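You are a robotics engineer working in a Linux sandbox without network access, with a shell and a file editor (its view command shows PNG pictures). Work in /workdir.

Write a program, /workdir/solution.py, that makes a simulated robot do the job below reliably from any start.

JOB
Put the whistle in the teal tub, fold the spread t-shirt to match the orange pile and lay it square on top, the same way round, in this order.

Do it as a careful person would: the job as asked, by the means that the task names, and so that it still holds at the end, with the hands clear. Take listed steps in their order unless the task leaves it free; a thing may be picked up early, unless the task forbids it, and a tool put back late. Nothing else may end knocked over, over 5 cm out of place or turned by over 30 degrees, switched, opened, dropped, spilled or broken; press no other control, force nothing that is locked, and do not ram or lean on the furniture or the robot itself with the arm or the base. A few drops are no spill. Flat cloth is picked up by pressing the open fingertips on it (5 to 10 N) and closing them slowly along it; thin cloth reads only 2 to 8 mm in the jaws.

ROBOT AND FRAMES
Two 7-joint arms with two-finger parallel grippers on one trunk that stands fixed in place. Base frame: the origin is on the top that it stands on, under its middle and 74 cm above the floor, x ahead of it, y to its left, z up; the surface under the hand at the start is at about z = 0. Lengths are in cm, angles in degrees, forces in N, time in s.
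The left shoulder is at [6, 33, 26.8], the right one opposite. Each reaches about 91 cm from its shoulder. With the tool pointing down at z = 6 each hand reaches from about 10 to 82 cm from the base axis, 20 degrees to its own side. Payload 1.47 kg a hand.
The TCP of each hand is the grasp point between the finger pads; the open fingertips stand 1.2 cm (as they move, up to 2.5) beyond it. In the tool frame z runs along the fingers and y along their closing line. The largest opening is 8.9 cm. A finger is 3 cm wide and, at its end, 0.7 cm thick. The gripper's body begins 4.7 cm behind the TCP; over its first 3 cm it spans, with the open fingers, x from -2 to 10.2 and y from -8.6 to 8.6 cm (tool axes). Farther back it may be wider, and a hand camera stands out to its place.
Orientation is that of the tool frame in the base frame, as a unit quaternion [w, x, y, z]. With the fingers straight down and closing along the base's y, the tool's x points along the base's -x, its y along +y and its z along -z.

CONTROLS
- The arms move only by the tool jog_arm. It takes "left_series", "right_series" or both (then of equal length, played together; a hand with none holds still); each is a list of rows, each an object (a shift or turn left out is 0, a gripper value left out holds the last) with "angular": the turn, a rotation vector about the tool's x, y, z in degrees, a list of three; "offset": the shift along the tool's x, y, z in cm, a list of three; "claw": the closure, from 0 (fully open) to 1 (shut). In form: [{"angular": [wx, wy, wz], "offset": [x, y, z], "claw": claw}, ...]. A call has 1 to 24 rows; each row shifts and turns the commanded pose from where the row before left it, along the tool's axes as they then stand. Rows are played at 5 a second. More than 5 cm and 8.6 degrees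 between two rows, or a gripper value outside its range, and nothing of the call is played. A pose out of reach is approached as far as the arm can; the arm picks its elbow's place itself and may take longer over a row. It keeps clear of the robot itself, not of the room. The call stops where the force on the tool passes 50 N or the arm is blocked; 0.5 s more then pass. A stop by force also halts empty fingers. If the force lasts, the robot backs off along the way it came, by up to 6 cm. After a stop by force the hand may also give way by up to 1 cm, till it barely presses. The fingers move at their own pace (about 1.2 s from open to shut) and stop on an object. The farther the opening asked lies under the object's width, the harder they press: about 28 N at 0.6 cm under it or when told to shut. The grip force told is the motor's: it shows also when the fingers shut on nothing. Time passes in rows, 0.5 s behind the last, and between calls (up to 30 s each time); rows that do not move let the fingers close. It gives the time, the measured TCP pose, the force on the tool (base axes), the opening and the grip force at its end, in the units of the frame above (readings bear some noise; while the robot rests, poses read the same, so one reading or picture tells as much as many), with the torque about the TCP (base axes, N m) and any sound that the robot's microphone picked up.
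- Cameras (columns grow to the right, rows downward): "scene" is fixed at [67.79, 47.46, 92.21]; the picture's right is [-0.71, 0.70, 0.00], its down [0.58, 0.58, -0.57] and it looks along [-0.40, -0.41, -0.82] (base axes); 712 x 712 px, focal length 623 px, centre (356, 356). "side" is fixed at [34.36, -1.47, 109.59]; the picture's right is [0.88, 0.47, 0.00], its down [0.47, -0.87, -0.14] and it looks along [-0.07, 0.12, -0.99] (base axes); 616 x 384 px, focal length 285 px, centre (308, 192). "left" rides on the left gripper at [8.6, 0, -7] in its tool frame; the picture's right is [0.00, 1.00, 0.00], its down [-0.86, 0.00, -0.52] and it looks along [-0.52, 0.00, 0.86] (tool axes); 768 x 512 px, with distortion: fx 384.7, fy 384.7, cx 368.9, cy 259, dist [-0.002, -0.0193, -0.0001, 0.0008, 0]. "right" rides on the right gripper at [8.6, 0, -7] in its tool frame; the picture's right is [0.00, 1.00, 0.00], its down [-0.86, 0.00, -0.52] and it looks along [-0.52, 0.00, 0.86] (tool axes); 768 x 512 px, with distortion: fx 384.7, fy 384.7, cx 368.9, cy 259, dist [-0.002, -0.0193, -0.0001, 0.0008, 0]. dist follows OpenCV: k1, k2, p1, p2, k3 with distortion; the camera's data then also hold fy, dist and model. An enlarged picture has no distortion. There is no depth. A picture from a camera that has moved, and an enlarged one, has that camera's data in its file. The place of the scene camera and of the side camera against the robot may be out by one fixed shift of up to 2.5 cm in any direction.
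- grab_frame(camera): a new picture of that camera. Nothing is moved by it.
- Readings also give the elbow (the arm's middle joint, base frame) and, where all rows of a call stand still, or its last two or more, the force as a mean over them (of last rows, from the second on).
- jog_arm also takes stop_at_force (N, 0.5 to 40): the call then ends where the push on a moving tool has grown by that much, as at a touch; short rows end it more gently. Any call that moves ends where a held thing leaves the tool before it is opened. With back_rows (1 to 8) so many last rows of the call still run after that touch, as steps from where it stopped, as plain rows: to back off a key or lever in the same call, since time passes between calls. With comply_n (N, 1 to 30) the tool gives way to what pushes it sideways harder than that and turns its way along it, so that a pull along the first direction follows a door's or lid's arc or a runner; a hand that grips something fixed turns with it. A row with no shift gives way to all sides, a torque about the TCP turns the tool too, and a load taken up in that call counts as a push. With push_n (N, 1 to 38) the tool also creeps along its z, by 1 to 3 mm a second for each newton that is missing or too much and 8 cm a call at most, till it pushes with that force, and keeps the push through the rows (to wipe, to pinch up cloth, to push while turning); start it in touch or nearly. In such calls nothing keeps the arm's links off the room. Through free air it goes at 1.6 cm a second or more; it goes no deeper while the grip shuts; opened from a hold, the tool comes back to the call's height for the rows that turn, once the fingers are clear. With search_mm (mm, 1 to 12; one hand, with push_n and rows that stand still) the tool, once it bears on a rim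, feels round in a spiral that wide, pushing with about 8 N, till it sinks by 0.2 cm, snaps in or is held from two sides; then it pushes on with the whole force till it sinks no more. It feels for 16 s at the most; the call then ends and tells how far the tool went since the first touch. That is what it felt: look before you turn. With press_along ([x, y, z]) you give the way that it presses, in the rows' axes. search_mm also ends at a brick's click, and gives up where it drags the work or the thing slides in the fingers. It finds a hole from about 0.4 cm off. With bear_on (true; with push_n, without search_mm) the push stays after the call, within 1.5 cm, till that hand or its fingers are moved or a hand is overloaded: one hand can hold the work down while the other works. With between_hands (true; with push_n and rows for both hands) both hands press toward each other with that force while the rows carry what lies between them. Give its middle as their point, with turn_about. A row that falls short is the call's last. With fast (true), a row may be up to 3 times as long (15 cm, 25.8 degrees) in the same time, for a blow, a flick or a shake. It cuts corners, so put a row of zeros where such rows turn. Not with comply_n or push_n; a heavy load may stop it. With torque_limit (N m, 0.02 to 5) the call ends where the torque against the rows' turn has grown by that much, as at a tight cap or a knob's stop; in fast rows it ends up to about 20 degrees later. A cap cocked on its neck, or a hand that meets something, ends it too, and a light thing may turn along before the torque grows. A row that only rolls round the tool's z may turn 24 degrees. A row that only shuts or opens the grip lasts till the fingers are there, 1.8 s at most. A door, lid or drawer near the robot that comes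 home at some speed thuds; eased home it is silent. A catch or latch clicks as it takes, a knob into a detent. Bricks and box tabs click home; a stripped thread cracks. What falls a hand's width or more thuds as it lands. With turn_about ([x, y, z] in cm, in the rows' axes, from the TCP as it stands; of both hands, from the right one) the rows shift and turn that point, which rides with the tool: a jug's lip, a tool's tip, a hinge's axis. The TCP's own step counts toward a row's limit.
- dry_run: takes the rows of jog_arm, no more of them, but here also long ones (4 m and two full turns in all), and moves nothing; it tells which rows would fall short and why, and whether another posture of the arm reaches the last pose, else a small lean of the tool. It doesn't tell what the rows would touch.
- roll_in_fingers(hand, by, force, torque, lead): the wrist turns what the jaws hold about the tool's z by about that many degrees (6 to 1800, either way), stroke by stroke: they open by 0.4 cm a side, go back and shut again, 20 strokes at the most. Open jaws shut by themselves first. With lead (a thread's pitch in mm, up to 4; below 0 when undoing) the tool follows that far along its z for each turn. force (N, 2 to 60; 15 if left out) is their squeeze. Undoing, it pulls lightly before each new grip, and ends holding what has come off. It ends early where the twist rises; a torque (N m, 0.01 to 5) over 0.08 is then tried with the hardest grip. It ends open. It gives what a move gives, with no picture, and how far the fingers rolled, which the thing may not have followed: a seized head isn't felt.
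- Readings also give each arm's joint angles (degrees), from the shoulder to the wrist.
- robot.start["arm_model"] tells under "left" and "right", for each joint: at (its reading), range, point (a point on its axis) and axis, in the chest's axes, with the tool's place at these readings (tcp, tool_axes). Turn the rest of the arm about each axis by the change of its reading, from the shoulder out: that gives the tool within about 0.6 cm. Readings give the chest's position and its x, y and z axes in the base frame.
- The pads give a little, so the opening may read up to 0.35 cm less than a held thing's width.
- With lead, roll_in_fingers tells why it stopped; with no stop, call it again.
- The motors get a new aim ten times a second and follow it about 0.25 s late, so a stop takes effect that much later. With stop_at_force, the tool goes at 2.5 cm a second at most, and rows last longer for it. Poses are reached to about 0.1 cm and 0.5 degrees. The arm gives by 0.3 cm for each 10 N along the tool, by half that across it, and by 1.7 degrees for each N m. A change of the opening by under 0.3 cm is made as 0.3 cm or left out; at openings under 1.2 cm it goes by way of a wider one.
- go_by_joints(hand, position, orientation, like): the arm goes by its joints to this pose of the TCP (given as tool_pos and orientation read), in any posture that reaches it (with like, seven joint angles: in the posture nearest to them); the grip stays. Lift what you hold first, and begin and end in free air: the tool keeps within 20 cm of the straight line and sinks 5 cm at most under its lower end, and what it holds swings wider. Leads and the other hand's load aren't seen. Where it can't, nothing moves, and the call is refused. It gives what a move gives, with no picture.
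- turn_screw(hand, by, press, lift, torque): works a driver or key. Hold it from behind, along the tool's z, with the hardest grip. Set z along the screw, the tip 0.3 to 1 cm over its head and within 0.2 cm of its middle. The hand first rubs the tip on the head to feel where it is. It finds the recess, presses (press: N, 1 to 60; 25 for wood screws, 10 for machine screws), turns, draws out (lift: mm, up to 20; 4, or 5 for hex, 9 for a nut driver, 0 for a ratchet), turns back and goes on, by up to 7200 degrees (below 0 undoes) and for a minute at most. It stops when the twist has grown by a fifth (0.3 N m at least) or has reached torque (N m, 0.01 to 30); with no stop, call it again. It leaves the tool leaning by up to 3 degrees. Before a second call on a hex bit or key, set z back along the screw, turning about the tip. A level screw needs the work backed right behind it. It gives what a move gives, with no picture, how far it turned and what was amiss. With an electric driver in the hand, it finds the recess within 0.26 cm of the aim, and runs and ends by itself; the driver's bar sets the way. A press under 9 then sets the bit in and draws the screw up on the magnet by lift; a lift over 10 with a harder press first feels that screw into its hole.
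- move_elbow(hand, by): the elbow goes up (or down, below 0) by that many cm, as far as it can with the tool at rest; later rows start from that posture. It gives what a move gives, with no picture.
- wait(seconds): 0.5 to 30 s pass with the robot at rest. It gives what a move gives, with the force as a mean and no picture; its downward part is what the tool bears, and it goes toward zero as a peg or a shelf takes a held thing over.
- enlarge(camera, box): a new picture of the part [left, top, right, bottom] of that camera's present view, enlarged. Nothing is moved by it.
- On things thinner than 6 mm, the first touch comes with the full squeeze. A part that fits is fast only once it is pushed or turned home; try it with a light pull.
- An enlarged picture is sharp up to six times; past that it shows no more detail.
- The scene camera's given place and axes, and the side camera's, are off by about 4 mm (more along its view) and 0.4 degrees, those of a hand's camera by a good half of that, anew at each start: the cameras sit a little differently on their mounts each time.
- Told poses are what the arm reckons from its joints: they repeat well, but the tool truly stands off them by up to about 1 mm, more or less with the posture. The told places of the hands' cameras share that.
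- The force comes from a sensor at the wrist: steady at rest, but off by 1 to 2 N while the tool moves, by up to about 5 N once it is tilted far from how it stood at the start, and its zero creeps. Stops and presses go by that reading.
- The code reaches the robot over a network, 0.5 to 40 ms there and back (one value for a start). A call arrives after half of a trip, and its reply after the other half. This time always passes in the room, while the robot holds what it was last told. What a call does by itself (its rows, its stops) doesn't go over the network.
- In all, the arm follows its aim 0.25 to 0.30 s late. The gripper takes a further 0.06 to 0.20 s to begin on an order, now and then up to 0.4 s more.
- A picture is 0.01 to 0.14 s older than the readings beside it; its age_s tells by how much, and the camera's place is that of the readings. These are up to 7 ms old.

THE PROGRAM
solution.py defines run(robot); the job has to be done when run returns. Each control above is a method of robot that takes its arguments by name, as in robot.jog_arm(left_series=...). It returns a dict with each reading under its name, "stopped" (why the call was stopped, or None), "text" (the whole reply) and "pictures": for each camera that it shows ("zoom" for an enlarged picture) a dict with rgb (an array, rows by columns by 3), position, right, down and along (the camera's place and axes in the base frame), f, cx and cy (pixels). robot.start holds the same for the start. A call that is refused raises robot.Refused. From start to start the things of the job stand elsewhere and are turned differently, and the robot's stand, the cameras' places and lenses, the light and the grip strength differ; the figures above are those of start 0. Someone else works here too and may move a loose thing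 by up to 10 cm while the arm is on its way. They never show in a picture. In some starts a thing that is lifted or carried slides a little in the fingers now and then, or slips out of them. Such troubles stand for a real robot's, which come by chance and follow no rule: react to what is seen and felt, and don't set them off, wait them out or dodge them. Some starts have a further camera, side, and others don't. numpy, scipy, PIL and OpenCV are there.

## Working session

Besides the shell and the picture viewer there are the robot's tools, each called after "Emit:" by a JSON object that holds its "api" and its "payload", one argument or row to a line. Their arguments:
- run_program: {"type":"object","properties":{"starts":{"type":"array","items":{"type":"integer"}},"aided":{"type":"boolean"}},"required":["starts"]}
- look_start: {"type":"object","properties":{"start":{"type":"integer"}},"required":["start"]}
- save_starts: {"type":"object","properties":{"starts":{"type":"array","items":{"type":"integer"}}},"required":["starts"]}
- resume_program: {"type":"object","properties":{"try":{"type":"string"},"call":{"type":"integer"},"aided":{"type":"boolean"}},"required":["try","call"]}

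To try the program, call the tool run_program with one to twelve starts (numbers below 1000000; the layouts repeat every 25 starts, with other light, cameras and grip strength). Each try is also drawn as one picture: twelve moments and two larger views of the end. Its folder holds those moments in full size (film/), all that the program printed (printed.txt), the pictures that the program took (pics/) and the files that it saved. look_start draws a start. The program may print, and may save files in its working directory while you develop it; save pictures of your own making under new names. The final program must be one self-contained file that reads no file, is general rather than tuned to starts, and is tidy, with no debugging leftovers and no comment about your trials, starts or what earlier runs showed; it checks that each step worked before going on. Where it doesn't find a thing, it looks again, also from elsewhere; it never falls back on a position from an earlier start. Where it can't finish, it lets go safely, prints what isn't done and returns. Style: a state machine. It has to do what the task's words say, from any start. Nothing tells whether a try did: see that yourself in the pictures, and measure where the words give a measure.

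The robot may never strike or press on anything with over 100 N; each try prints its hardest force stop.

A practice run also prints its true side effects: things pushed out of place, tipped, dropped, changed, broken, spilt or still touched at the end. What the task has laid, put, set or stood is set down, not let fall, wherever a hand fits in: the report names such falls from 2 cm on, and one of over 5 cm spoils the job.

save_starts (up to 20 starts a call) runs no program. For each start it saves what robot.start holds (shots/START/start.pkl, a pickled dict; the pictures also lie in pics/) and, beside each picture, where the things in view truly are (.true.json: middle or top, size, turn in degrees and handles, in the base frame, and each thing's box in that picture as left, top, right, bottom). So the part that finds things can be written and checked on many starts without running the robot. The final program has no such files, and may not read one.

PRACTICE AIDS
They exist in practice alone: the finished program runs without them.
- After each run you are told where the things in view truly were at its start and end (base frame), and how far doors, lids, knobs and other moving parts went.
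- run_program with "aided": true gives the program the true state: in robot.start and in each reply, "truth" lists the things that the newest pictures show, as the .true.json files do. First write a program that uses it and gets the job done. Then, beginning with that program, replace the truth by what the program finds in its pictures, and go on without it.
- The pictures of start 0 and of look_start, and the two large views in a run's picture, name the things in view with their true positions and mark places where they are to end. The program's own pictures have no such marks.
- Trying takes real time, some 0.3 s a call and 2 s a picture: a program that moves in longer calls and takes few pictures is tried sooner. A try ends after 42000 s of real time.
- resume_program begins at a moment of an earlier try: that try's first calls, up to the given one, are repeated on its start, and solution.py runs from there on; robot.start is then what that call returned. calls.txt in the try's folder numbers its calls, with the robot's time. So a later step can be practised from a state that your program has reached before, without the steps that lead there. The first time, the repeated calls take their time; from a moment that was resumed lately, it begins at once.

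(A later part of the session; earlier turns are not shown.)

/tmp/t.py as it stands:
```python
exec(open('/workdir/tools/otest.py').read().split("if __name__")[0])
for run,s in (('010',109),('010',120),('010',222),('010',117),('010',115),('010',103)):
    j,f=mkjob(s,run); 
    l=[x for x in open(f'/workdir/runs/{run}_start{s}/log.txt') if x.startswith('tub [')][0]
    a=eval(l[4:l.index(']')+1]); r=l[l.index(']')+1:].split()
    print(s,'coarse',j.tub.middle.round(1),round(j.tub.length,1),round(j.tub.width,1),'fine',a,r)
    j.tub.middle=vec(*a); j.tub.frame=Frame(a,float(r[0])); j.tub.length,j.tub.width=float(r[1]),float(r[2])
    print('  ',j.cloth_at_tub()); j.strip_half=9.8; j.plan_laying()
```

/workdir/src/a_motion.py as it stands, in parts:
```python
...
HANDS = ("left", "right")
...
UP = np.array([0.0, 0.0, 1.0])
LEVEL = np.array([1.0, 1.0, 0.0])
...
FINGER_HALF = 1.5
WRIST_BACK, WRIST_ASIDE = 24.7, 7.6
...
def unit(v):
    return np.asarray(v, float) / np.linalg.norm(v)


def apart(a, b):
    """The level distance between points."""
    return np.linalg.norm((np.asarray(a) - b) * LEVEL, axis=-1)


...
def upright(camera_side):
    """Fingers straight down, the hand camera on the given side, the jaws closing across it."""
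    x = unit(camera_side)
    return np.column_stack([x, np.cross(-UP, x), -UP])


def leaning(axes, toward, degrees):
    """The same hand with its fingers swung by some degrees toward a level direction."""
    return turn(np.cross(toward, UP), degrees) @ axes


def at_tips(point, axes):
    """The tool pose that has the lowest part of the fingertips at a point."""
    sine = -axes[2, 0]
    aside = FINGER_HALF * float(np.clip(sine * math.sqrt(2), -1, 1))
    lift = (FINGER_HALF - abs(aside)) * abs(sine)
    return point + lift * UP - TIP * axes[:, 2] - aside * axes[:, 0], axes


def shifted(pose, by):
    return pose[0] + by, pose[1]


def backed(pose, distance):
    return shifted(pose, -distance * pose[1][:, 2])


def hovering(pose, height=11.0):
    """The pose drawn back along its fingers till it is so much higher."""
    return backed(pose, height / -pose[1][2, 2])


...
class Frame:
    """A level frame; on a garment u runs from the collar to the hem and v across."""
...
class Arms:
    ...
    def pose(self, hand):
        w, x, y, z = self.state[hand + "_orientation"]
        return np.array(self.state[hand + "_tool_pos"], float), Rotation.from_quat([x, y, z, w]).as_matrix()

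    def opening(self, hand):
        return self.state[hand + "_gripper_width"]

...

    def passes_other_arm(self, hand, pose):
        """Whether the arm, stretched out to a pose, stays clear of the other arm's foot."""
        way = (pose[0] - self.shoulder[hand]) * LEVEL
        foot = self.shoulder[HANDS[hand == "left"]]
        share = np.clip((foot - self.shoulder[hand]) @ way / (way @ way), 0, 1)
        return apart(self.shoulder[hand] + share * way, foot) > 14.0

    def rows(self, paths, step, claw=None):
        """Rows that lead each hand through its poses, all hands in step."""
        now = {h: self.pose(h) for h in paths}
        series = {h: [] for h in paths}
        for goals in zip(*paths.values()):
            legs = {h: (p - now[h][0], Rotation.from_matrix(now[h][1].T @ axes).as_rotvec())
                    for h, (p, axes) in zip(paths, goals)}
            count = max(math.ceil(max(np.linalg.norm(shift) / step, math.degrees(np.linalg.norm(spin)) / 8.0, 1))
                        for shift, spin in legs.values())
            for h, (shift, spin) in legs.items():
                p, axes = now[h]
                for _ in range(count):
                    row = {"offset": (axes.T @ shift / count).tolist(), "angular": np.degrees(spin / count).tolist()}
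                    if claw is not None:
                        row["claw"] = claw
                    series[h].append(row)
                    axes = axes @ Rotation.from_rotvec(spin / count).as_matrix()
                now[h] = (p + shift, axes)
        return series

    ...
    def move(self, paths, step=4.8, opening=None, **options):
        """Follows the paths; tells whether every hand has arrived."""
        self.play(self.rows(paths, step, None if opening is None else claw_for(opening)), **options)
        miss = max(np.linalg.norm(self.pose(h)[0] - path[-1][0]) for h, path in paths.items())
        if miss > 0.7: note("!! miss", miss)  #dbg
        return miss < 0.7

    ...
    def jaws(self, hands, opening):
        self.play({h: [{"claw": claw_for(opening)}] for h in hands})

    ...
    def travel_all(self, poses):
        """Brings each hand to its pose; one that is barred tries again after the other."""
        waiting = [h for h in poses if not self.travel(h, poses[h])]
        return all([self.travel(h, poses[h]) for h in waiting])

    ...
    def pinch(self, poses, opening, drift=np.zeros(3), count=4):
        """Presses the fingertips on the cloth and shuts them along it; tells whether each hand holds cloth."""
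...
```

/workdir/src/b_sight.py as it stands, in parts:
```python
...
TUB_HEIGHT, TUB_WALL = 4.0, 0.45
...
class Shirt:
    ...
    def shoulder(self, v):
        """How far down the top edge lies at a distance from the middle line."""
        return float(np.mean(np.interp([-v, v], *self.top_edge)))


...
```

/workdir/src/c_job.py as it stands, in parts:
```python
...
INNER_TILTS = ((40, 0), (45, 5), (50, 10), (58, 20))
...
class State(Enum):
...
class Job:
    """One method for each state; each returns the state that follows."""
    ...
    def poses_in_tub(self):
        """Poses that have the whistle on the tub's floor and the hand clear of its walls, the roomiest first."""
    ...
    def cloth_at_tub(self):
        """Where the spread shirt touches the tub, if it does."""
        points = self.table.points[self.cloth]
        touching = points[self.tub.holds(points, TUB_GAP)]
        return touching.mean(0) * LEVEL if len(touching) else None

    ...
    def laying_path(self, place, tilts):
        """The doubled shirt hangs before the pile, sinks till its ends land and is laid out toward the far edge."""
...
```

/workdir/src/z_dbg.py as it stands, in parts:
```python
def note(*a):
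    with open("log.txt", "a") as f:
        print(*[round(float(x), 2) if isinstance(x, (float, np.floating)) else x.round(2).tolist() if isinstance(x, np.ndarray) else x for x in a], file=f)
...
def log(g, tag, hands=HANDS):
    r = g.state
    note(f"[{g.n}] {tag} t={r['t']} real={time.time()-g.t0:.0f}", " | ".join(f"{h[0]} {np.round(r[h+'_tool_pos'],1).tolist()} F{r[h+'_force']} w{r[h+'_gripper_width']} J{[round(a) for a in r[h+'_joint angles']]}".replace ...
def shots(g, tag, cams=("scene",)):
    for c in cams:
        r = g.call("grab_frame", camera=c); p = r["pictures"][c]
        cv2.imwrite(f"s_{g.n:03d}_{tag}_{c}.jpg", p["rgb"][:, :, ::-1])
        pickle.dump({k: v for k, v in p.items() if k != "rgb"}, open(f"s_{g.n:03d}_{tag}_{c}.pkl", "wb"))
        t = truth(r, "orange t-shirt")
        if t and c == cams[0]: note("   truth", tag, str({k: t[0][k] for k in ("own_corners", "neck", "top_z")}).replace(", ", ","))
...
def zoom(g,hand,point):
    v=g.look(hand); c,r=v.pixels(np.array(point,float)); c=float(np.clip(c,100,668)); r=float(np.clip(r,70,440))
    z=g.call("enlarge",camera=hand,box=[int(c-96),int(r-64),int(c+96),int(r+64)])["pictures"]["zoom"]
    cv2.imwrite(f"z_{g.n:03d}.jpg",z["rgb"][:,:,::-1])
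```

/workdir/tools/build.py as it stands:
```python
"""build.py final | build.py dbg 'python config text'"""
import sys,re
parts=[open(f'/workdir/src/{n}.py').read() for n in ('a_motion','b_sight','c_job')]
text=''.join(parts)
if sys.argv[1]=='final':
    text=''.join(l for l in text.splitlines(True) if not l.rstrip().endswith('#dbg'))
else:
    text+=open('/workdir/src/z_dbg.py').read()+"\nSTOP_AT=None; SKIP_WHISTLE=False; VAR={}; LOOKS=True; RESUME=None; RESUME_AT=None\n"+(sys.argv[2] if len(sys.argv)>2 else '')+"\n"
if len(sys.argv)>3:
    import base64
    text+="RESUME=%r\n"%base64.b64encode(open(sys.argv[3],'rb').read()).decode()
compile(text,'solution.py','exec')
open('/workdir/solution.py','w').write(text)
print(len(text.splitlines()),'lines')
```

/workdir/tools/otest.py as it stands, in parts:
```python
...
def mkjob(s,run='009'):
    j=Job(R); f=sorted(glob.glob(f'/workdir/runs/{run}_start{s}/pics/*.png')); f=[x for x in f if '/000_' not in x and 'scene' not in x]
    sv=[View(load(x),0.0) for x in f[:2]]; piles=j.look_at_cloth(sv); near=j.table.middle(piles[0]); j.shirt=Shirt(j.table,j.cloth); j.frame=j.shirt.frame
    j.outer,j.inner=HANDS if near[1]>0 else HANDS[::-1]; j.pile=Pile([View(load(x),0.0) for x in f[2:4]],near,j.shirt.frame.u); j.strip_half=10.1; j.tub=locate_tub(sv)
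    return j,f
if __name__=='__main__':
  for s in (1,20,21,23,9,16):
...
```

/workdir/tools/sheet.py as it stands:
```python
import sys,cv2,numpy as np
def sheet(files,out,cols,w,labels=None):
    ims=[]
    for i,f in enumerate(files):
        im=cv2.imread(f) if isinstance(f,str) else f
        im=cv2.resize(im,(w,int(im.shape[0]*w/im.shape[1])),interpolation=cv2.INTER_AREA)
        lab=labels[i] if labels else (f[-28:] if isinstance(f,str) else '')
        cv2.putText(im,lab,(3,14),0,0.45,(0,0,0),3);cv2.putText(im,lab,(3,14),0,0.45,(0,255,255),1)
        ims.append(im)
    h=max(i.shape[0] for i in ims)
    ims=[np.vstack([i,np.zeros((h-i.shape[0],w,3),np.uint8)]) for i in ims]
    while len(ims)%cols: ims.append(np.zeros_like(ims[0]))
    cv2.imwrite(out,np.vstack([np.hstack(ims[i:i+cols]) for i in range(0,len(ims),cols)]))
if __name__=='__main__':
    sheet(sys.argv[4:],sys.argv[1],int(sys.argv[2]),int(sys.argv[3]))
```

```bash
cd /workdir; cat > /tmp/t2.py <<'E'
exec(open('/workdir/tools/otest.py').read().split("if __name__")[0])
j,f=mkjob(222,'010'); j.strip_half=9.8; arms=j.arms; pile=j.pile
print(arms.shoulder)
def span(hand,pose):
    p,axes=pose; w=p-WRIST_BACK*axes[:,2]-arms.shoulder[hand]; a=w@axes[:,2]; return round(math.hypot(a,np.linalg.norm(w-a*axes[:,2])-WRIST_ASIDE),1)
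goal = j.laying_path(pile.frame, INNER_TILTS[:2])[-1][j.outer]; draw = unit((goal[0] - pile.middle) * LEVEL)
for short in (0,7,8,10):
  for t in INNER_TILTS+((65,25),(58,5),(65,5)):
    path=j.laying_path(Frame(pile.frame.origin - short * draw, pile.frame.degrees),(t,t))
    print(short,t,[span(j.inner,s[j.inner]) for s in path],[arms.passes_other_arm(j.inner,s[j.inner]) for s in path], path[0][j.inner][0].round(1))
E
python3 /tmp/t2.py
```

```text
{'left': array([ 6. , 33. , 26.8]), 'right': array([  6. , -33. ,  26.8])}
0 (40, 0) [66.6, 70.4, 75.2, 75.8] [np.True_, np.True_, np.True_, np.True_] [27.5 48.1 34.6]
0 (45, 5) [64.4, 68.5, 73.4, 74.0] [np.True_, np.True_, np.True_, np.True_] [27.5 48.  34.5]
0 (50, 10) [62.4, 66.6, 71.8, 72.4] [np.True_, np.True_, np.True_, np.True_] [27.4 47.7 34.5]
0 (58, 20) [59.9, 64.4, 69.9, 70.5] [np.True_, np.True_, np.True_, np.True_] [27.1 47.4 34.3]
0 (65, 25) [58.4, 63.5, 69.3, 69.9] [np.True_, np.True_, np.True_, np.True_] [26.9 47.2 34.1]
0 (58, 5) [60.2, 65.4, 71.1, 71.8] [np.True_, np.True_, np.True_, np.True_] [27.4 47.3 34.3]
0 (65, 5) [58.6, 64.4, 70.4, 71.0] [np.True_, np.True_, np.True_, np.True_] [27.4 47.  34.1]
7 (40, 0) [62.3, 65.1, 68.6, 69.2] [np.False_, np.True_, np.True_, np.True_] [21.8 45.  34.6]
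7 (45, 5) [60.2, 63.1, 66.8, 67.4] [np.False_, np.True_, np.True_, np.True_] [21.8 44.9 34.5]
7 (50, 10) [58.2, 61.4, 65.3, 65.9] [np.False_, np.True_, np.True_, np.True_] [21.7 44.7 34.5]
7 (58, 20) [55.8, 59.3, 63.5, 64.1] [np.False_, np.True_, np.True_, np.True_] [21.4 44.3 34.3]
7 (65, 25) [54.4, 58.4, 63.1, 63.7] [np.False_, np.True_, np.True_, np.True_] [21.2 44.1 34.1]
7 (58, 5) [55.9, 60.1, 64.6, 65.2] [np.False_, np.True_, np.True_, np.True_] [21.8 44.3 34.3]
7 (65, 5) [54.2, 59.0, 63.9, 64.5] [np.False_, np.True_, np.True_, np.True_] [21.7 44.  34.1]
8 (40, 0) [61.7, 64.3, 67.6, 68.2] [np.False_, np.True_, np.True_, np.True_] [21.  44.6 34.6]
8 (45, 5) [59.6, 62.4, 65.9, 66.5] [np.False_, np.True_, np.True_, np.True_] [21.  44.4 34.5]
8 (50, 10) [57.6, 60.6, 64.4, 65.0] [np.False_, np.True_, np.True_, np.True_] [20.9 44.2 34.5]
8 (58, 20) [55.3, 58.5, 62.6, 63.2] [np.False_, np.True_, np.True_, np.True_] [20.6 43.9 34.3]
8 (65, 25) [53.9, 57.7, 62.2, 62.8] [np.False_, np.True_, np.True_, np.True_] [20.4 43.7 34.1]
8 (58, 5) [55.3, 59.3, 63.7, 64.3] [np.False_, np.True_, np.True_, np.True_] [20.9 43.8 34.3]
8 (65, 5) [53.6, 58.3, 62.9, 63.6] [np.False_, np.True_, np.True_, np.True_] [20.9 43.5 34.1]
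10 (40, 0) [60.6, 62.8, 65.8, 66.3] [np.False_, np.True_, np.True_, np.True_] [19.4 43.7 34.6]
10 (45, 5) [58.5, 60.9, 64.0, 64.6] [np.False_, np.True_, np.True_, np.True_] [19.3 43.6 34.5]
10 (50, 10) [56.5, 59.2, 62.5, 63.1] [np.False_, np.True_, np.True_, np.True_] [19.3 43.3 34.5]
10 (58, 20) [54.2, 57.1, 60.8, 61.4] [np.False_, np.True_, np.True_, np.True_] [19.  43.  34.3]
10 (65, 25) [52.9, 56.3, 60.4, 61.0] [np.False_, np.True_, np.True_, np.True_] [18.7 42.8 34.1]
10 (58, 5) [54.1, 57.8, 61.8, 62.4] [np.False_, np.True_, np.True_, np.True_] [19.3 43.  34.3]
10 (65, 5) [52.5, 56.8, 61.1, 61.7] [np.False_, np.True_, np.True_, np.True_] [19.3 42.6 34.1]
```

```bash
cd /workdir; python3 - <<'E'
p='src/a_motion.py'; s=open(p).read()
old=s[s.index("    def passes_other_arm"):s.index("    def rows(")]
s=s.replace(old,'''    def passes_other_arm(self, hand, pose):
        """Whether the arm, stretched out to a pose, stays clear of the other arm's foot."""
        wrist = backed(pose, WRIST_BACK)[0]
        links = np.vstack([np.linspace(self.shoulder[hand], wrist, 40), np.linspace(wrist, pose[0], 20)])
        return apart(links, self.shoulder[HANDS[hand == "left"]]).min() > 13.0

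''')
open(p,'w').write(s)
E
python3 tools/build.py dbg ''; python3 /tmp/t.py
```

```text
1231 lines
109 coarse [22.5 34.1  0. ] 14.7 9.0 fine [22.4, 34.95, 0.0] ['90.0', '12.2', '7.4']
   [18.75384615 28.35164835  0.        ]
laying 0.0 ((40, 0), (58, 20)) [0.82, 0.58, 0.0]
120 coarse [21.4 39.2  0. ] 13.3 8.4 fine [21.46, 39.16, 0.0] ['112.31', '12.0', '7.22']
   None
laying 0.0 ((40, 0), (58, 20)) [0.82, 0.58, 0.0]
222 coarse [20.5 49.6  0. ] 14.1 8.6 fine [21.05, 49.65, 0.0] ['104.53', '12.24', '7.4']
   None
laying 7.25 ((40, 0), (58, 20)) [0.81, 0.59, 0.0]
117 coarse [12.9 46.9  0. ] 14.2 8.7 fine [13.71, 46.58, 0.0] ['116.57', '12.39', '7.74']
   None
laying 7.25 ((40, 0), (58, 20)) [0.82, 0.58, 0.0]
115 coarse [19.8 36.8  0. ] 14.4 8.6 fine [20.17, 37.11, 0.0] ['116.57', '12.16', '7.38']
   None
laying 0.0 ((40, 0), (40, 0)) [0.81, 0.58, 0.0]
103 coarse [18.2 38.4  0. ] 13.9 9.0 fine [18.1, 38.49, 0.0] ['107.82', '12.04', '7.46']
   None
laying 0.0 ((40, 0), (40, 0)) [0.81, 0.59, 0.0]
```

Emit:
{"api": "run_program", "payload": {
  "starts": [209,215,203,217,220,322]
}}

```text
start 209: the program ran to its end; ended at 169 s after 121 calls; force stops 0; side effects: none; picture: runs/011_start209/film.png
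truly, at the start (base frame, cm): whistle middle [31.8, -31.1, 0.9], turned 133.0 degrees; teal tub top [22.6, 34.9, 0.4], turned 90.0 degrees; orange t-shirt middle [30.0, 2.1, 0.2], its own corners (two of the hem, then the upper outer ends) [[56.4, -15.5, 0.2], [55.5, 21.0, 0.3], [16.7, 29.1, 0.9], [18.0, -25.7, 0.3]], the middle of its top edge [7.6, 1.5, 0.2], 100% lying open; folded orange t-shirt middle [45.5, 45.3, 3.1], turned 91.0 degrees; teal tub middle [22.6, 34.9, 2.0], turned 90.0 degrees; folded orange t-shirt middle [44.7, 44.8, 1.0], turned 89.0 degrees
truly, at the end (base frame, cm): whistle middle [28.7, 43.3, 2.4], turned 71.0 degrees; teal tub top [32.0, 45.2, 3.4], turned -109.0 degrees; orange t-shirt middle [45.6, 46.2, 5.8], its own corners (two of the hem, then the upper outer ends) [[35.6, 39.4, 5.0], [35.2, 53.8, 5.1], [36.9, 48.7, 8.0], [40.0, 43.9, 5.3]], the middle of its top edge [34.0, 45.4, 8.7], 28% lying open; folded orange t-shirt middle [45.5, 45.3, 3.1], turned 91.0 degrees; folded orange t-shirt middle [44.7, 44.8, 1.0], turned 89.0 degrees; teal tub middle [31.2, 45.2, 4.8], turned -109.0 degrees

start 215: the program ran to its end; ended at 140 s after 100 calls; force stops 0; side effects: none; picture: runs/011_start215/film.png
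truly, at the start (base frame, cm): whistle middle [55.1, -31.3, 0.9], turned 95.0 degrees; teal tub top [20.2, 37.4, 0.4], turned 117.0 degrees; orange t-shirt middle [36.1, -8.6, 0.2], its own corners (two of the hem, then the upper outer ends) [[63.9, -23.9, 0.2], [59.9, 12.4, 0.3], [20.5, 17.3, 0.3], [26.5, -37.3, 0.3]], the middle of its top edge [13.8, -11.1, 0.2], 100% lying open; folded orange t-shirt middle [45.5, 35.3, 3.1], turned 91.0 degrees; folded orange t-shirt middle [44.7, 34.8, 1.0], turned 89.0 degrees; teal tub middle [20.2, 37.4, 2.0], turned 117.0 degrees
truly, at the end (base frame, cm): whistle middle [21.5, 36.5, 1.5], turned -160.0 degrees; teal tub top [20.3, 37.4, 0.4], turned 117.0 degrees; orange t-shirt middle [46.0, 35.3, 5.5], its own corners (two of the hem, then the upper outer ends) [[35.4, 25.7, 5.1], [33.8, 42.6, 4.6], [40.4, 36.7, 4.7], [40.4, 38.8, 5.9]], the middle of its top edge [34.1, 34.1, 4.3], 28% lying open; folded orange t-shirt middle [45.6, 35.3, 3.1], turned 91.0 degrees; folded orange t-shirt middle [44.7, 34.8, 1.0], turned 89.0 degrees; teal tub middle [20.3, 37.4, 2.0], turned 117.0 degrees

start 203: the program ran to its end; ended at 134 s after 98 calls; force stops 0; side effects: none; picture: runs/011_start203/film.png
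truly, at the start (base frame, cm): whistle middle [49.8, -34.1, 0.9], turned -58.0 degrees; teal tub top [18.5, 38.7, 0.4], turned 108.0 degrees; orange t-shirt middle [32.8, -5.5, 0.2], its own corners (two of the hem, then the upper outer ends) [[61.6, -18.8, 0.2], [55.1, 17.1, 0.3], [15.5, 19.3, 0.3], [25.2, -34.7, 0.3]], the middle of its top edge [10.8, -9.4, 0.2], 100% lying open; folded orange t-shirt middle [45.5, 40.3, 3.1], turned 91.0 degrees; folded orange t-shirt middle [44.7, 39.8, 1.0], turned 89.0 degrees; teal tub middle [18.5, 38.7, 2.0], turned 108.0 degrees
truly, at the end (base frame, cm): whistle middle [18.3, 37.0, 1.3], turned 114.0 degrees; teal tub top [18.5, 38.7, 0.4], turned 108.0 degrees; orange t-shirt middle [46.4, 40.3, 5.4], its own corners (two of the hem, then the upper outer ends) [[37.0, 34.3, 4.9], [36.3, 44.7, 4.9], [42.3, 40.1, 4.7], [39.0, 44.1, 5.6]], the middle of its top edge [33.4, 39.6, 4.2], 28% lying open; folded orange t-shirt middle [45.5, 40.3, 3.1], turned 91.0 degrees; folded orange t-shirt middle [44.7, 39.8, 1.0], turned 89.0 degrees; teal tub middle [18.5, 38.7, 2.0], turned 108.0 degrees

start 217: the program ran to its end; ended at 142 s after 99 calls; force stops 0; side effects: none; picture: runs/011_start217/film.png
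truly, at the start (base frame, cm): whistle middle [43.6, -24.4, 0.9], turned 88.0 degrees; teal tub top [13.8, 46.8, 0.4], turned 117.0 degrees; orange t-shirt middle [31.9, 7.0, 0.2], its own corners (two of the hem, then the upper outer ends) [[54.4, -15.3, 0.2], [60.6, 20.6, 0.3], [24.0, 36.2, 0.3], [14.8, -17.9, 0.3]], the middle of its top edge [9.8, 10.8, 0.2], 100% lying open; folded orange t-shirt middle [45.5, 55.3, 3.1], turned 91.0 degrees; folded orange t-shirt middle [44.7, 54.8, 1.0], turned 89.0 degrees; teal tub middle [13.8, 46.8, 2.0], turned 117.0 degrees
truly, at the end (base frame, cm): whistle middle [14.3, 46.4, 1.3], turned -160.0 degrees; teal tub top [14.0, 46.9, 0.4], turned 117.0 degrees; orange t-shirt middle [46.0, 55.1, 5.4], its own corners (two of the hem, then the upper outer ends) [[34.5, 50.9, 4.8], [34.3, 62.2, 4.9], [40.2, 50.6, 6.0], [43.5, 55.4, 6.4]], the middle of its top edge [34.0, 54.1, 4.5], 27% lying open; folded orange t-shirt middle [45.6, 55.3, 3.1], turned 91.0 degrees; folded orange t-shirt middle [44.7, 54.8, 1.0], turned 89.0 degrees; teal tub middle [14.0, 46.9, 2.0], turned 117.0 degrees

start 220: the program ran to its end; ended at 145 s after 99 calls; force stops 0; side effects: none; picture: runs/011_start220/film.png
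truly, at the start (base frame, cm): whistle middle [37.7, -31.5, 0.9], turned -43.0 degrees; teal tub top [21.6, 39.2, 0.4], turned 112.0 degrees; orange t-shirt middle [36.4, 2.0, 0.2], its own corners (two of the hem, then the upper outer ends) [[63.3, -14.7, 0.2], [61.3, 21.7, 0.3], [22.2, 28.7, 0.3], [25.3, -26.1, 0.3]], the middle of its top edge [14.0, 0.8, 0.2], 100% lying open; folded orange t-shirt middle [45.5, 45.3, 3.1], turned 91.0 degrees; folded orange t-shirt middle [44.7, 44.8, 1.0], turned 89.0 degrees; teal tub middle [21.6, 39.2, 2.0], turned 112.0 degrees
truly, at the end (base frame, cm): whistle middle [21.6, 39.0, 1.3], turned 31.0 degrees; teal tub top [21.6, 39.2, 0.4], turned 112.0 degrees; orange t-shirt middle [45.8, 45.5, 5.7], its own corners (two of the hem, then the upper outer ends) [[35.2, 37.1, 4.6], [36.5, 49.7, 5.1], [38.9, 43.9, 5.0], [39.9, 43.0, 6.7]], the middle of its top edge [33.7, 45.5, 4.2], 28% lying open; folded orange t-shirt middle [45.5, 45.3, 3.1], turned 91.0 degrees; folded orange t-shirt middle [44.7, 44.8, 1.0], turned 89.0 degrees; teal tub middle [21.6, 39.2, 2.0], turned 112.0 degrees

start 322: the program ran to its end; ended at 169 s after 118 calls; force stops 0; side effects: none; picture: runs/011_start322/film.png
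truly, at the start (base frame, cm): whistle middle [21.5, -28.8, 0.9], turned -116.0 degrees; teal tub top [21.0, 49.7, 0.4], turned 104.0 degrees; orange t-shirt middle [33.4, 5.7, 0.2], its own corners (two of the hem, then the upper outer ends) [[60.3, -11.2, 0.2], [58.4, 25.3, 0.3], [19.4, 32.5, 0.3], [22.1, -22.3, 0.3]], the middle of its top edge [11.0, 4.6, 0.2], 100% lying open; folded orange t-shirt middle [45.5, 55.3, 3.1], turned 91.0 degrees; teal tub middle [21.0, 49.7, 2.0], turned 104.0 degrees; folded orange t-shirt middle [44.7, 54.8, 1.0], turned 89.0 degrees
truly, at the end (base frame, cm): whistle middle [20.8, 49.1, 1.3], turned 41.0 degrees; teal tub top [21.1, 49.7, 0.4], turned 104.0 degrees; orange t-shirt middle [46.0, 55.3, 5.3], its own corners (two of the hem, then the upper outer ends) [[34.8, 48.9, 4.7], [34.8, 60.3, 5.0], [40.6, 49.7, 5.5], [41.8, 57.4, 5.7]], the middle of its top edge [33.7, 55.2, 4.1], 28% lying open; folded orange t-shirt middle [45.6, 55.3, 3.1], turned 91.0 degrees; folded orange t-shirt middle [44.7, 54.8, 1.0], turned 89.0 degrees; teal tub middle [21.1, 49.7, 2.0], turned 104.0 degrees
```

```bash
cd /workdir; python3 tools/judge.py 011 209 215 203 217 220 322; for s in 209 215 203 217 220 322; do echo $s; grep -E 'follow|laying|^pile|folded|stack|^free|drawn' runs/011_start$s/log.txt | cut -c1-230; done; ls runs/011_start209/z_*; python3 tools/sheet.py view/a.png 3 500 runs/011_start209/z_*
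```

```text
209
pile [33.67, 45.3, 0.0] 0.91 23.54 20.89 3.4
free [18.9, 28.57, 0.0] [0.0, 1.0, 0.0] [19.0, 21.6, 0.0] 4.19
[45] drawn t=63.3 real=669 l [22.9,42.4,5.5] F[-0.4,-4.2,1.1] w0.0 J[16,-26,-45,166,-28,56,-32] | r [18.9,21.3,3.1] F[0.3,2.0,3.3] w1.48 J[74,29,4,136,7,-20,-7]
folded [7.59, -1.04, 0.0] -0.38 top -0.22 [[-9.2, -9.6, -9.5, -9.7, -9.9, -10.0, -10.0, -10.0, -10.1]]
folded [6.06, -1.22, 0.0] 0.77 top 1.28 [[-8.5, -9.2, -9.2, -9.3, -9.5, -9.6, -9.7, -9.7, -9.6], [9.4, 8.4, 8.7, 8.6, 9.8, 9.7, 9.6, 9.6, 9.5]]
laying 0.0 ((40, 0), (58, 20)) [0.82, 0.57, 0.0]
follow [0.06, -0.5, 0.0] -0.52 20.35
pile [31.63, 46.35, 0.0] -1.12 25.58 21.49 6.5
stack 3.1 2.21 0.01 0.05 1.38
215
pile [33.52, 34.88, 0.0] 1.37 23.87 21.19 2.9
folded [11.89, -2.77, 0.0] 6.68 top 0.07 [[9.4, 9.5, 9.7, 9.8, 9.8, 10.0, 10.1, 10.3, 10.2, 10.2]]
folded [11.51, -3.62, 0.0] 7.58 top 0.16 [[9.4, 9.4, 9.6, 9.7, 9.9, 9.9, 10.0, 10.0, 10.2, 10.4], [-9.4, -9.7, -9.7, -9.6, -9.8, -9.8, -10.1, -10.1, -10.3, -10.4]]
laying 0.0 ((40, 0), (40, 0)) [0.81, 0.58, 0.0]
follow [0.51, -0.36, 0.0] -0.66 20.67
pile [32.54, 34.41, 0.0] 3.02 24.94 22.31 6.4
stack 3.5 0.96 0.1 -1.34 0.91
203
pile [33.8, 40.3, 0.0] 0.79 23.73 21.04 3.4
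folded [9.47, -4.2, 0.0] 10.85 top 0.08 [[9.3, 9.2, 9.3, 9.4, 9.6, 9.7, 9.7, 9.8, 9.9, 9.5]]
folded [9.47, -4.99, 0.0] 11.2 top 0.19 [[9.2, 9.1, 9.2, 9.3, 9.3, 9.6, 9.7, 9.7, 9.8, 9.7], [-9.0, -9.2, -9.3, -9.2, -9.4, -9.5, -9.6, -9.8, -9.9, -9.8]]
laying 0.0 ((40, 0), (45, 5)) [0.83, 0.56, 0.0]
follow [-0.15, -0.42, 0.0] -0.69 20.64
pile [32.92, 39.48, 0.0] 3.29 25.44 21.04 6.5
stack 3.1 0.77 0.76 -0.9 -0.16
217
pile [33.51, 55.24, 0.0] 0.69 23.72 21.02 3.9
folded [7.55, 4.17, 0.0] -10.71 top -0.11 [[-9.0, -9.2, -9.1, -9.0, -9.3, -9.2, -9.3, -9.0, -9.1, -9.0]]
folded [7.54, 4.61, 0.0] -9.96 top 0.33 [[-9.1, -9.3, -9.3, -9.4, -9.6, -9.6, -9.5, -9.5, -9.7, -9.8], [9.5, 9.3, 9.3, 9.4, 9.4, 9.4, 9.5, 9.7, 9.7, 9.6]]
laying 7.5 ((40, 0), (58, 20)) [0.83, 0.56, 0.0]
follow [0.09, -0.46, 0.0] -0.32 20.4
pile [32.23, 54.9, 0.0] 1.44 25.53 21.93 6.4
stack 2.5 0.94 0.46 -1.35 0.86
220
pile [33.42, 45.09, 0.0] 1.06 23.55 20.91 3.6
folded [12.97, -4.07, 0.0] 3.32 top -0.07 [[-9.2, -9.3, -9.4, -9.5, -9.5, -9.6, -9.5, -9.4, -9.5, -9.3]]
folded [12.92, -3.8, 0.0] 3.91 top 0.32 [[-9.2, -9.3, -9.4, -9.5, -9.7, -9.6, -9.5, -9.6, -9.6, -9.7], [9.4, 9.5, 9.5, 9.4, 9.5, 9.6, 9.4, 9.5, 9.8, 9.9]]
laying 0.0 ((40, 0), (58, 20)) [0.82, 0.57, 0.0]
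follow [0.25, -0.38, 0.0] -0.76 20.5
pile [32.5, 45.53, 0.0] 0.45 24.33 21.55 6.9
stack 3.3 0.82 -0.15 -0.62 1.13
322
pile [33.66, 55.22, 0.0] 0.83 23.58 21.04 4.2
folded [10.34, -1.59, 0.0] 2.58 top -0.19 [[-9.3, -9.5, -9.5, -9.5, -9.7, -9.9, -10.0, -10.0, -9.8, -10.0]]
folded [10.34, -1.34, 0.0] 2.85 top -0.0 [[-9.3, -9.4, -9.6, -9.6, -9.7, -9.9, -9.9, -9.8, -9.8, -9.9], [9.4, 9.6, 9.5, 9.5, 9.6, 9.8, 9.8, 9.9, 9.9, 10.1]]
laying 7.25 ((40, 0), (58, 20)) [0.82, 0.57, 0.0]
follow [-0.11, 0.13, 0.0] -0.24 20.36
pile [32.2, 54.69, 0.0] 2.37 25.55 21.56 6.8
stack 2.6 1.43 0.49 -0.9 0.47
runs/011_start209/z_039.jpg
runs/011_start209/z_047.jpg
runs/011_start209/z_051.jpg
```

View /workdir/view/j.png

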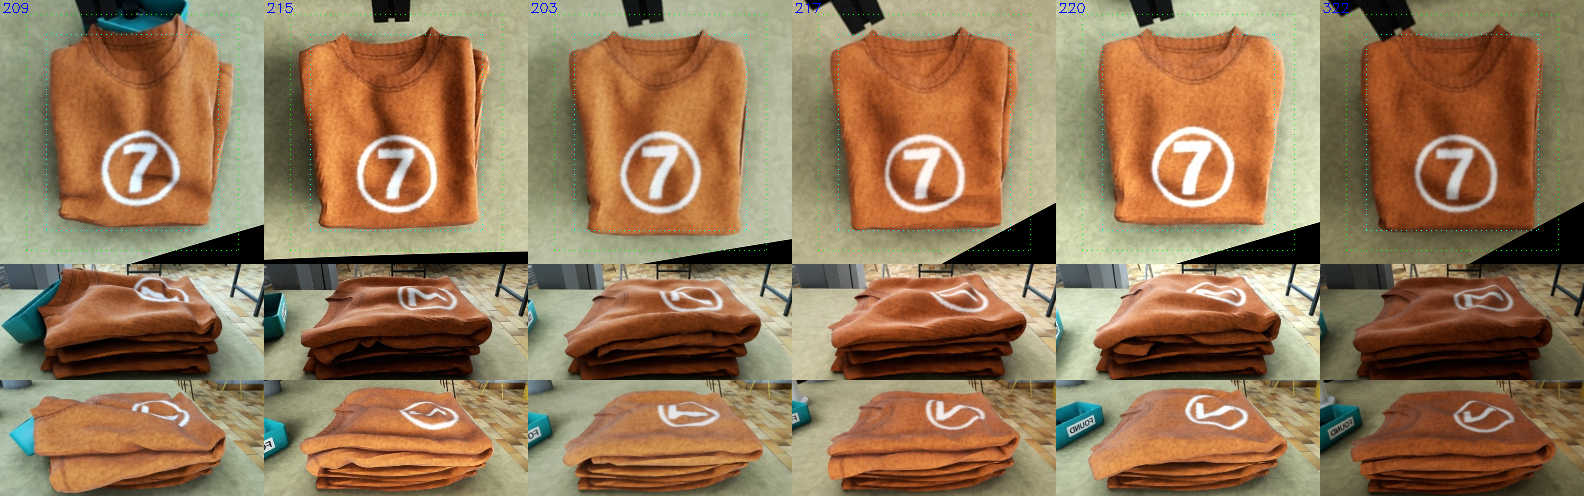

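View /workdir/view/a.png

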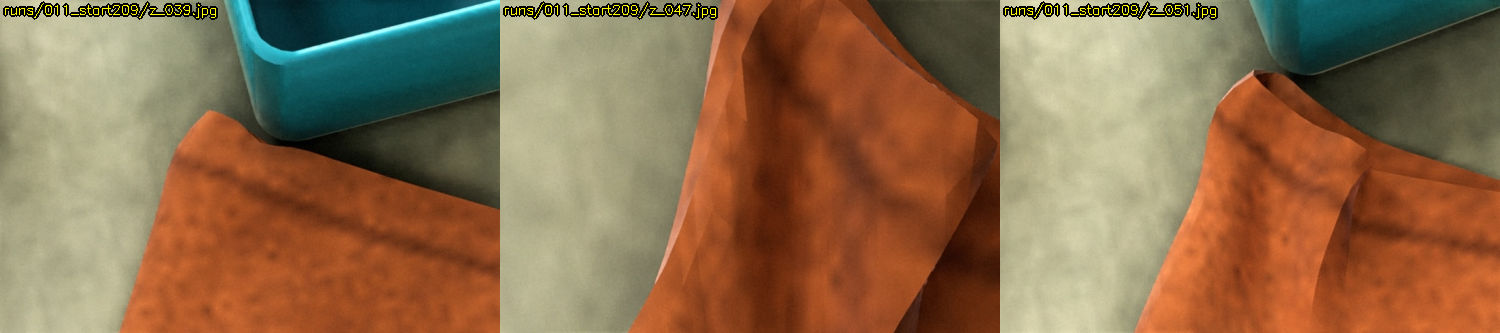

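```bash
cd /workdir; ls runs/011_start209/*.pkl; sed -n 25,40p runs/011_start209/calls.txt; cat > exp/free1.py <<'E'
def free_tub(self):
    arms, table, tub, contact = self.arms, self.table, self.tub, self.cloth_at_tub()
    self.tub_freed = True
    away = max((tub.frame.u, tub.frame.v, -tub.frame.u, -tub.frame.v), key=lambda d: d @ (tub.middle - contact))
    firm = table.points[ndimage.distance_transform_edt(self.cloth) * table.cell > 2.0]
    spot = firm[np.argmin(apart(firm, contact - 3.5 * away))] * LEVEL
    outward = arms.outward(self.inner, spot)
    pin = at_tips(spot + 0.2 * UP, leaning(upright(outward), outward, 25))
    hook = at_tips(tub.middle + (TUB_HEIGHT - 1.3) * UP, self.poses_in_tub()[0][1])
    slack = (tub.length if abs(away @ tub.frame.u) > 0.5 else tub.width) / 2 - TUB_WALL
    slack -= FINGER_HALF * abs(hook[1][:, 0] @ away) + 0.7 * abs(hook[1][:, 1] @ away)
    hook = shifted(hook, (slack - 1.0) * away)
    note("free", contact, away, spot, slack)
    if arms.travel_all({self.outer: hovering(hook), self.inner: hovering(pin)}):
        ok = arms.pinch({self.inner: pin}, 3.0)
        log(arms, f"pinched {ok}")
        arms.move({self.inner: [shifted(arms.pose(self.inner), 0.5 * UP)]})
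        arms.move({self.outer: [hook]}, step=1.5, stop_at_force=5)
        for k in range(1, 11):
            arms.move({self.outer: [shifted(hook, (0.5 + 0.5 * k) * away)]}, step=0.5, stop_at_force=20)
            note(k, arms.state["left_tool_pos"], arms.state["left_force"], arms.state["right_force"], arms.opening("right"))
            if k in (4, 7, 10): zoom(arms, self.inner, contact + 0.5 * k * away * 0.5); shots(arms, "d")
        arms.move({self.outer: [shifted(arms.pose(self.outer), -2 * away)]})
        arms.jaws([self.inner], 3.0)
        arms.move({h: [hovering(arms.pose(h))] for h in HANDS})
        zoom(arms, self.inner, contact)
    return State.DONE
Job.free_tub = free_tub
E
python3 tools/build.py dbg "$(cat exp/free1.py)" runs/011_start209/job_030_MEASURE_SHIRT.pkl
```

```text
runs/011_start209/job_030_MEASURE_SHIRT.pkl
runs/011_start209/job_053_MEASURE_SHIRT.pkl
runs/011_start209/job_068_MEASURE_SHIRT.pkl
runs/011_start209/job_084_MEASURE_SHIRT.pkl
runs/011_start209/job_089_PINCH_STRIP.pkl
runs/011_start209/job_101_CARRY_STRIP.pkl
runs/011_start209/job_104_LAY_ON_PILE.pkl
runs/011_start209/job_110_CHECK_STACK.pkl
runs/011_start209/pile.pkl
runs/011_start209/s_100_pinch_scene.pkl
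runs/011_start209/s_103_over_scene.pkl
runs/011_start209/s_106_laid_scene.pkl
runs/011_start209/s_117_top_left.pkl
runs/011_start209/s_119_a_left.pkl
runs/011_start209/s_121_b_left.pkl
25 34.1 s jog_arm
26 37.2 s jog_arm
27 38.4 s jog_arm
28 39.8 s jog_arm
29 40.5 s jog_arm
30 40.5 s grab_frame
31 42.6 s go_by_joints
32 44.6 s go_by_joints
33 46.0 s jog_arm
34 46.0 s grab_frame
35 46.0 s grab_frame
36 47.9 s go_by_joints
37 50.3 s go_by_joints
38 50.3 s grab_frame
39 50.3 s enlarge
40 52.2 s jog_arm
1259 lines
```

Emit:
{"api": "resume_program", "payload": {
  "try": "011_start209",
  "call": 33
}}

```text
start 209: the program ran to its end; ended at 76 s after 35 calls; force stops 0; side effects: none; picture: runs/012_start209/film.png
truly, at the start (base frame, cm): whistle middle [31.8, -31.1, 0.9], turned 133.0 degrees; teal tub top [22.6, 34.9, 0.4], turned 90.0 degrees; orange t-shirt middle [30.0, 2.1, 0.2], its own corners (two of the hem, then the upper outer ends) [[56.4, -15.5, 0.2], [55.5, 21.0, 0.3], [16.7, 29.1, 0.9], [18.0, -25.7, 0.3]], the middle of its top edge [7.6, 1.5, 0.2], 100% lying open; folded orange t-shirt middle [45.5, 45.3, 3.1], turned 91.0 degrees; teal tub middle [22.6, 34.9, 2.0], turned 90.0 degrees; folded orange t-shirt middle [44.7, 44.8, 1.0], turned 89.0 degrees
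truly, at the end (base frame, cm): whistle middle [23.0, 39.3, 1.3], turned 165.0 degrees; teal tub top [22.9, 39.8, 0.4], turned 94.0 degrees; orange t-shirt middle [29.7, 2.6, 0.2], its own corners (two of the hem, then the upper outer ends) [[56.1, -14.6, 0.2], [54.7, 21.8, 0.2], [16.8, 29.3, 0.3], [17.8, -25.2, 0.2]], the middle of its top edge [7.6, 2.0, 0.2], 100% lying open; teal tub middle [22.9, 39.8, 2.0], turned 94.0 degrees; folded orange t-shirt middle [45.5, 45.3, 3.1], turned 91.0 degrees; folded orange t-shirt middle [44.7, 44.8, 1.0], turned 89.0 degrees
Not done: the t-shirt does not lie folded on the pile.
```

```bash
cd /workdir; cut -c1-220 runs/012_start209/log.txt; python3 tools/sheet.py view/a.png 4 400 runs/012_start209/z_*
```

```text
[0] MEASURE_SHIRT t=46.0 real=0 l [38.0,23.0,45.0] F[-0.2,0.5,-0.7] w0.0 J[22,-40,1,122,-8,78,22] | r [38.0,-23.0,45.0] F[-0.1,0.1,0.0] w0.0 J[21,-40,1,122,-8,78,23]
shirt [7.24, 1.41, 0.0] 1.52 48.7 18.0 27.22
[2] FREE_TUB t=46.0 real=5 l [38.0,23.0,45.0] F[-0.2,0.5,-0.7] w0.0 J[22,-40,1,122,-8,78,22] | r [38.0,-23.0,45.0] F[-0.1,0.1,0.0] w0.0 J[21,-40,1,122,-8,78,23]
free [18.96, 28.59, 0.0] [0.0, 1.0, 0.0] [19.0, 25.0, 0.0] 4.19
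     press {'right': (-0.2, 3.18)}
     press {'right': (4.7, 3.05)}
     press {'right': (6.5, 3.04)}
[9] pinched True t=56.7 real=243 l [26.7,39.1,16.4] F[0.1,-0.3,0.3] w0.0 J[24,-37,-35,154,-19,79,-25] | r [18.8,24.9,3.0] F[-0.7,-1.7,6.6] w0.31 J[50,35,23,117,-58,9,45]
1 [22.98, 39.55, 5.44] [-0.3, -1.4, 1.2] [0.2, 0.1, 0.1] 0.31
2 [22.96, 39.99, 5.44] [0.0, -2.5, 1.4] [0.6, 0.9, 0.2] 0.31
3 [22.93, 40.56, 5.47] [-1.1, -4.5, 1.6] [0.8, 2.6, 0.7] 0.31
4 [22.97, 41.2, 5.49] [0.3, -0.4, 0.5] [0.0, -0.1, 0.4] 0.31
5 [22.94, 41.53, 5.39] [0.1, -0.6, 0.4] [-0.4, -0.6, 0.2] 0.31
6 [23.0, 42.09, 5.48] [0.0, -0.7, 0.4] [-0.4, -0.4, 0.1] 0.31
7 [22.89, 42.53, 5.51] [0.1, -0.5, 0.0] [0.0, -0.5, 0.1] 0.31
8 [22.96, 43.07, 5.38] [0.0, -0.8, 0.5] [-0.3, -0.5, 0.0] 0.31
9 [22.92, 43.55, 5.5] [0.1, -0.5, 0.2] [-0.2, -0.5, 0.2] 0.31
10 [23.02, 44.02, 5.39] [0.2, -0.5, 0.1] [-0.4, -0.5, 0.1] 0.31
```

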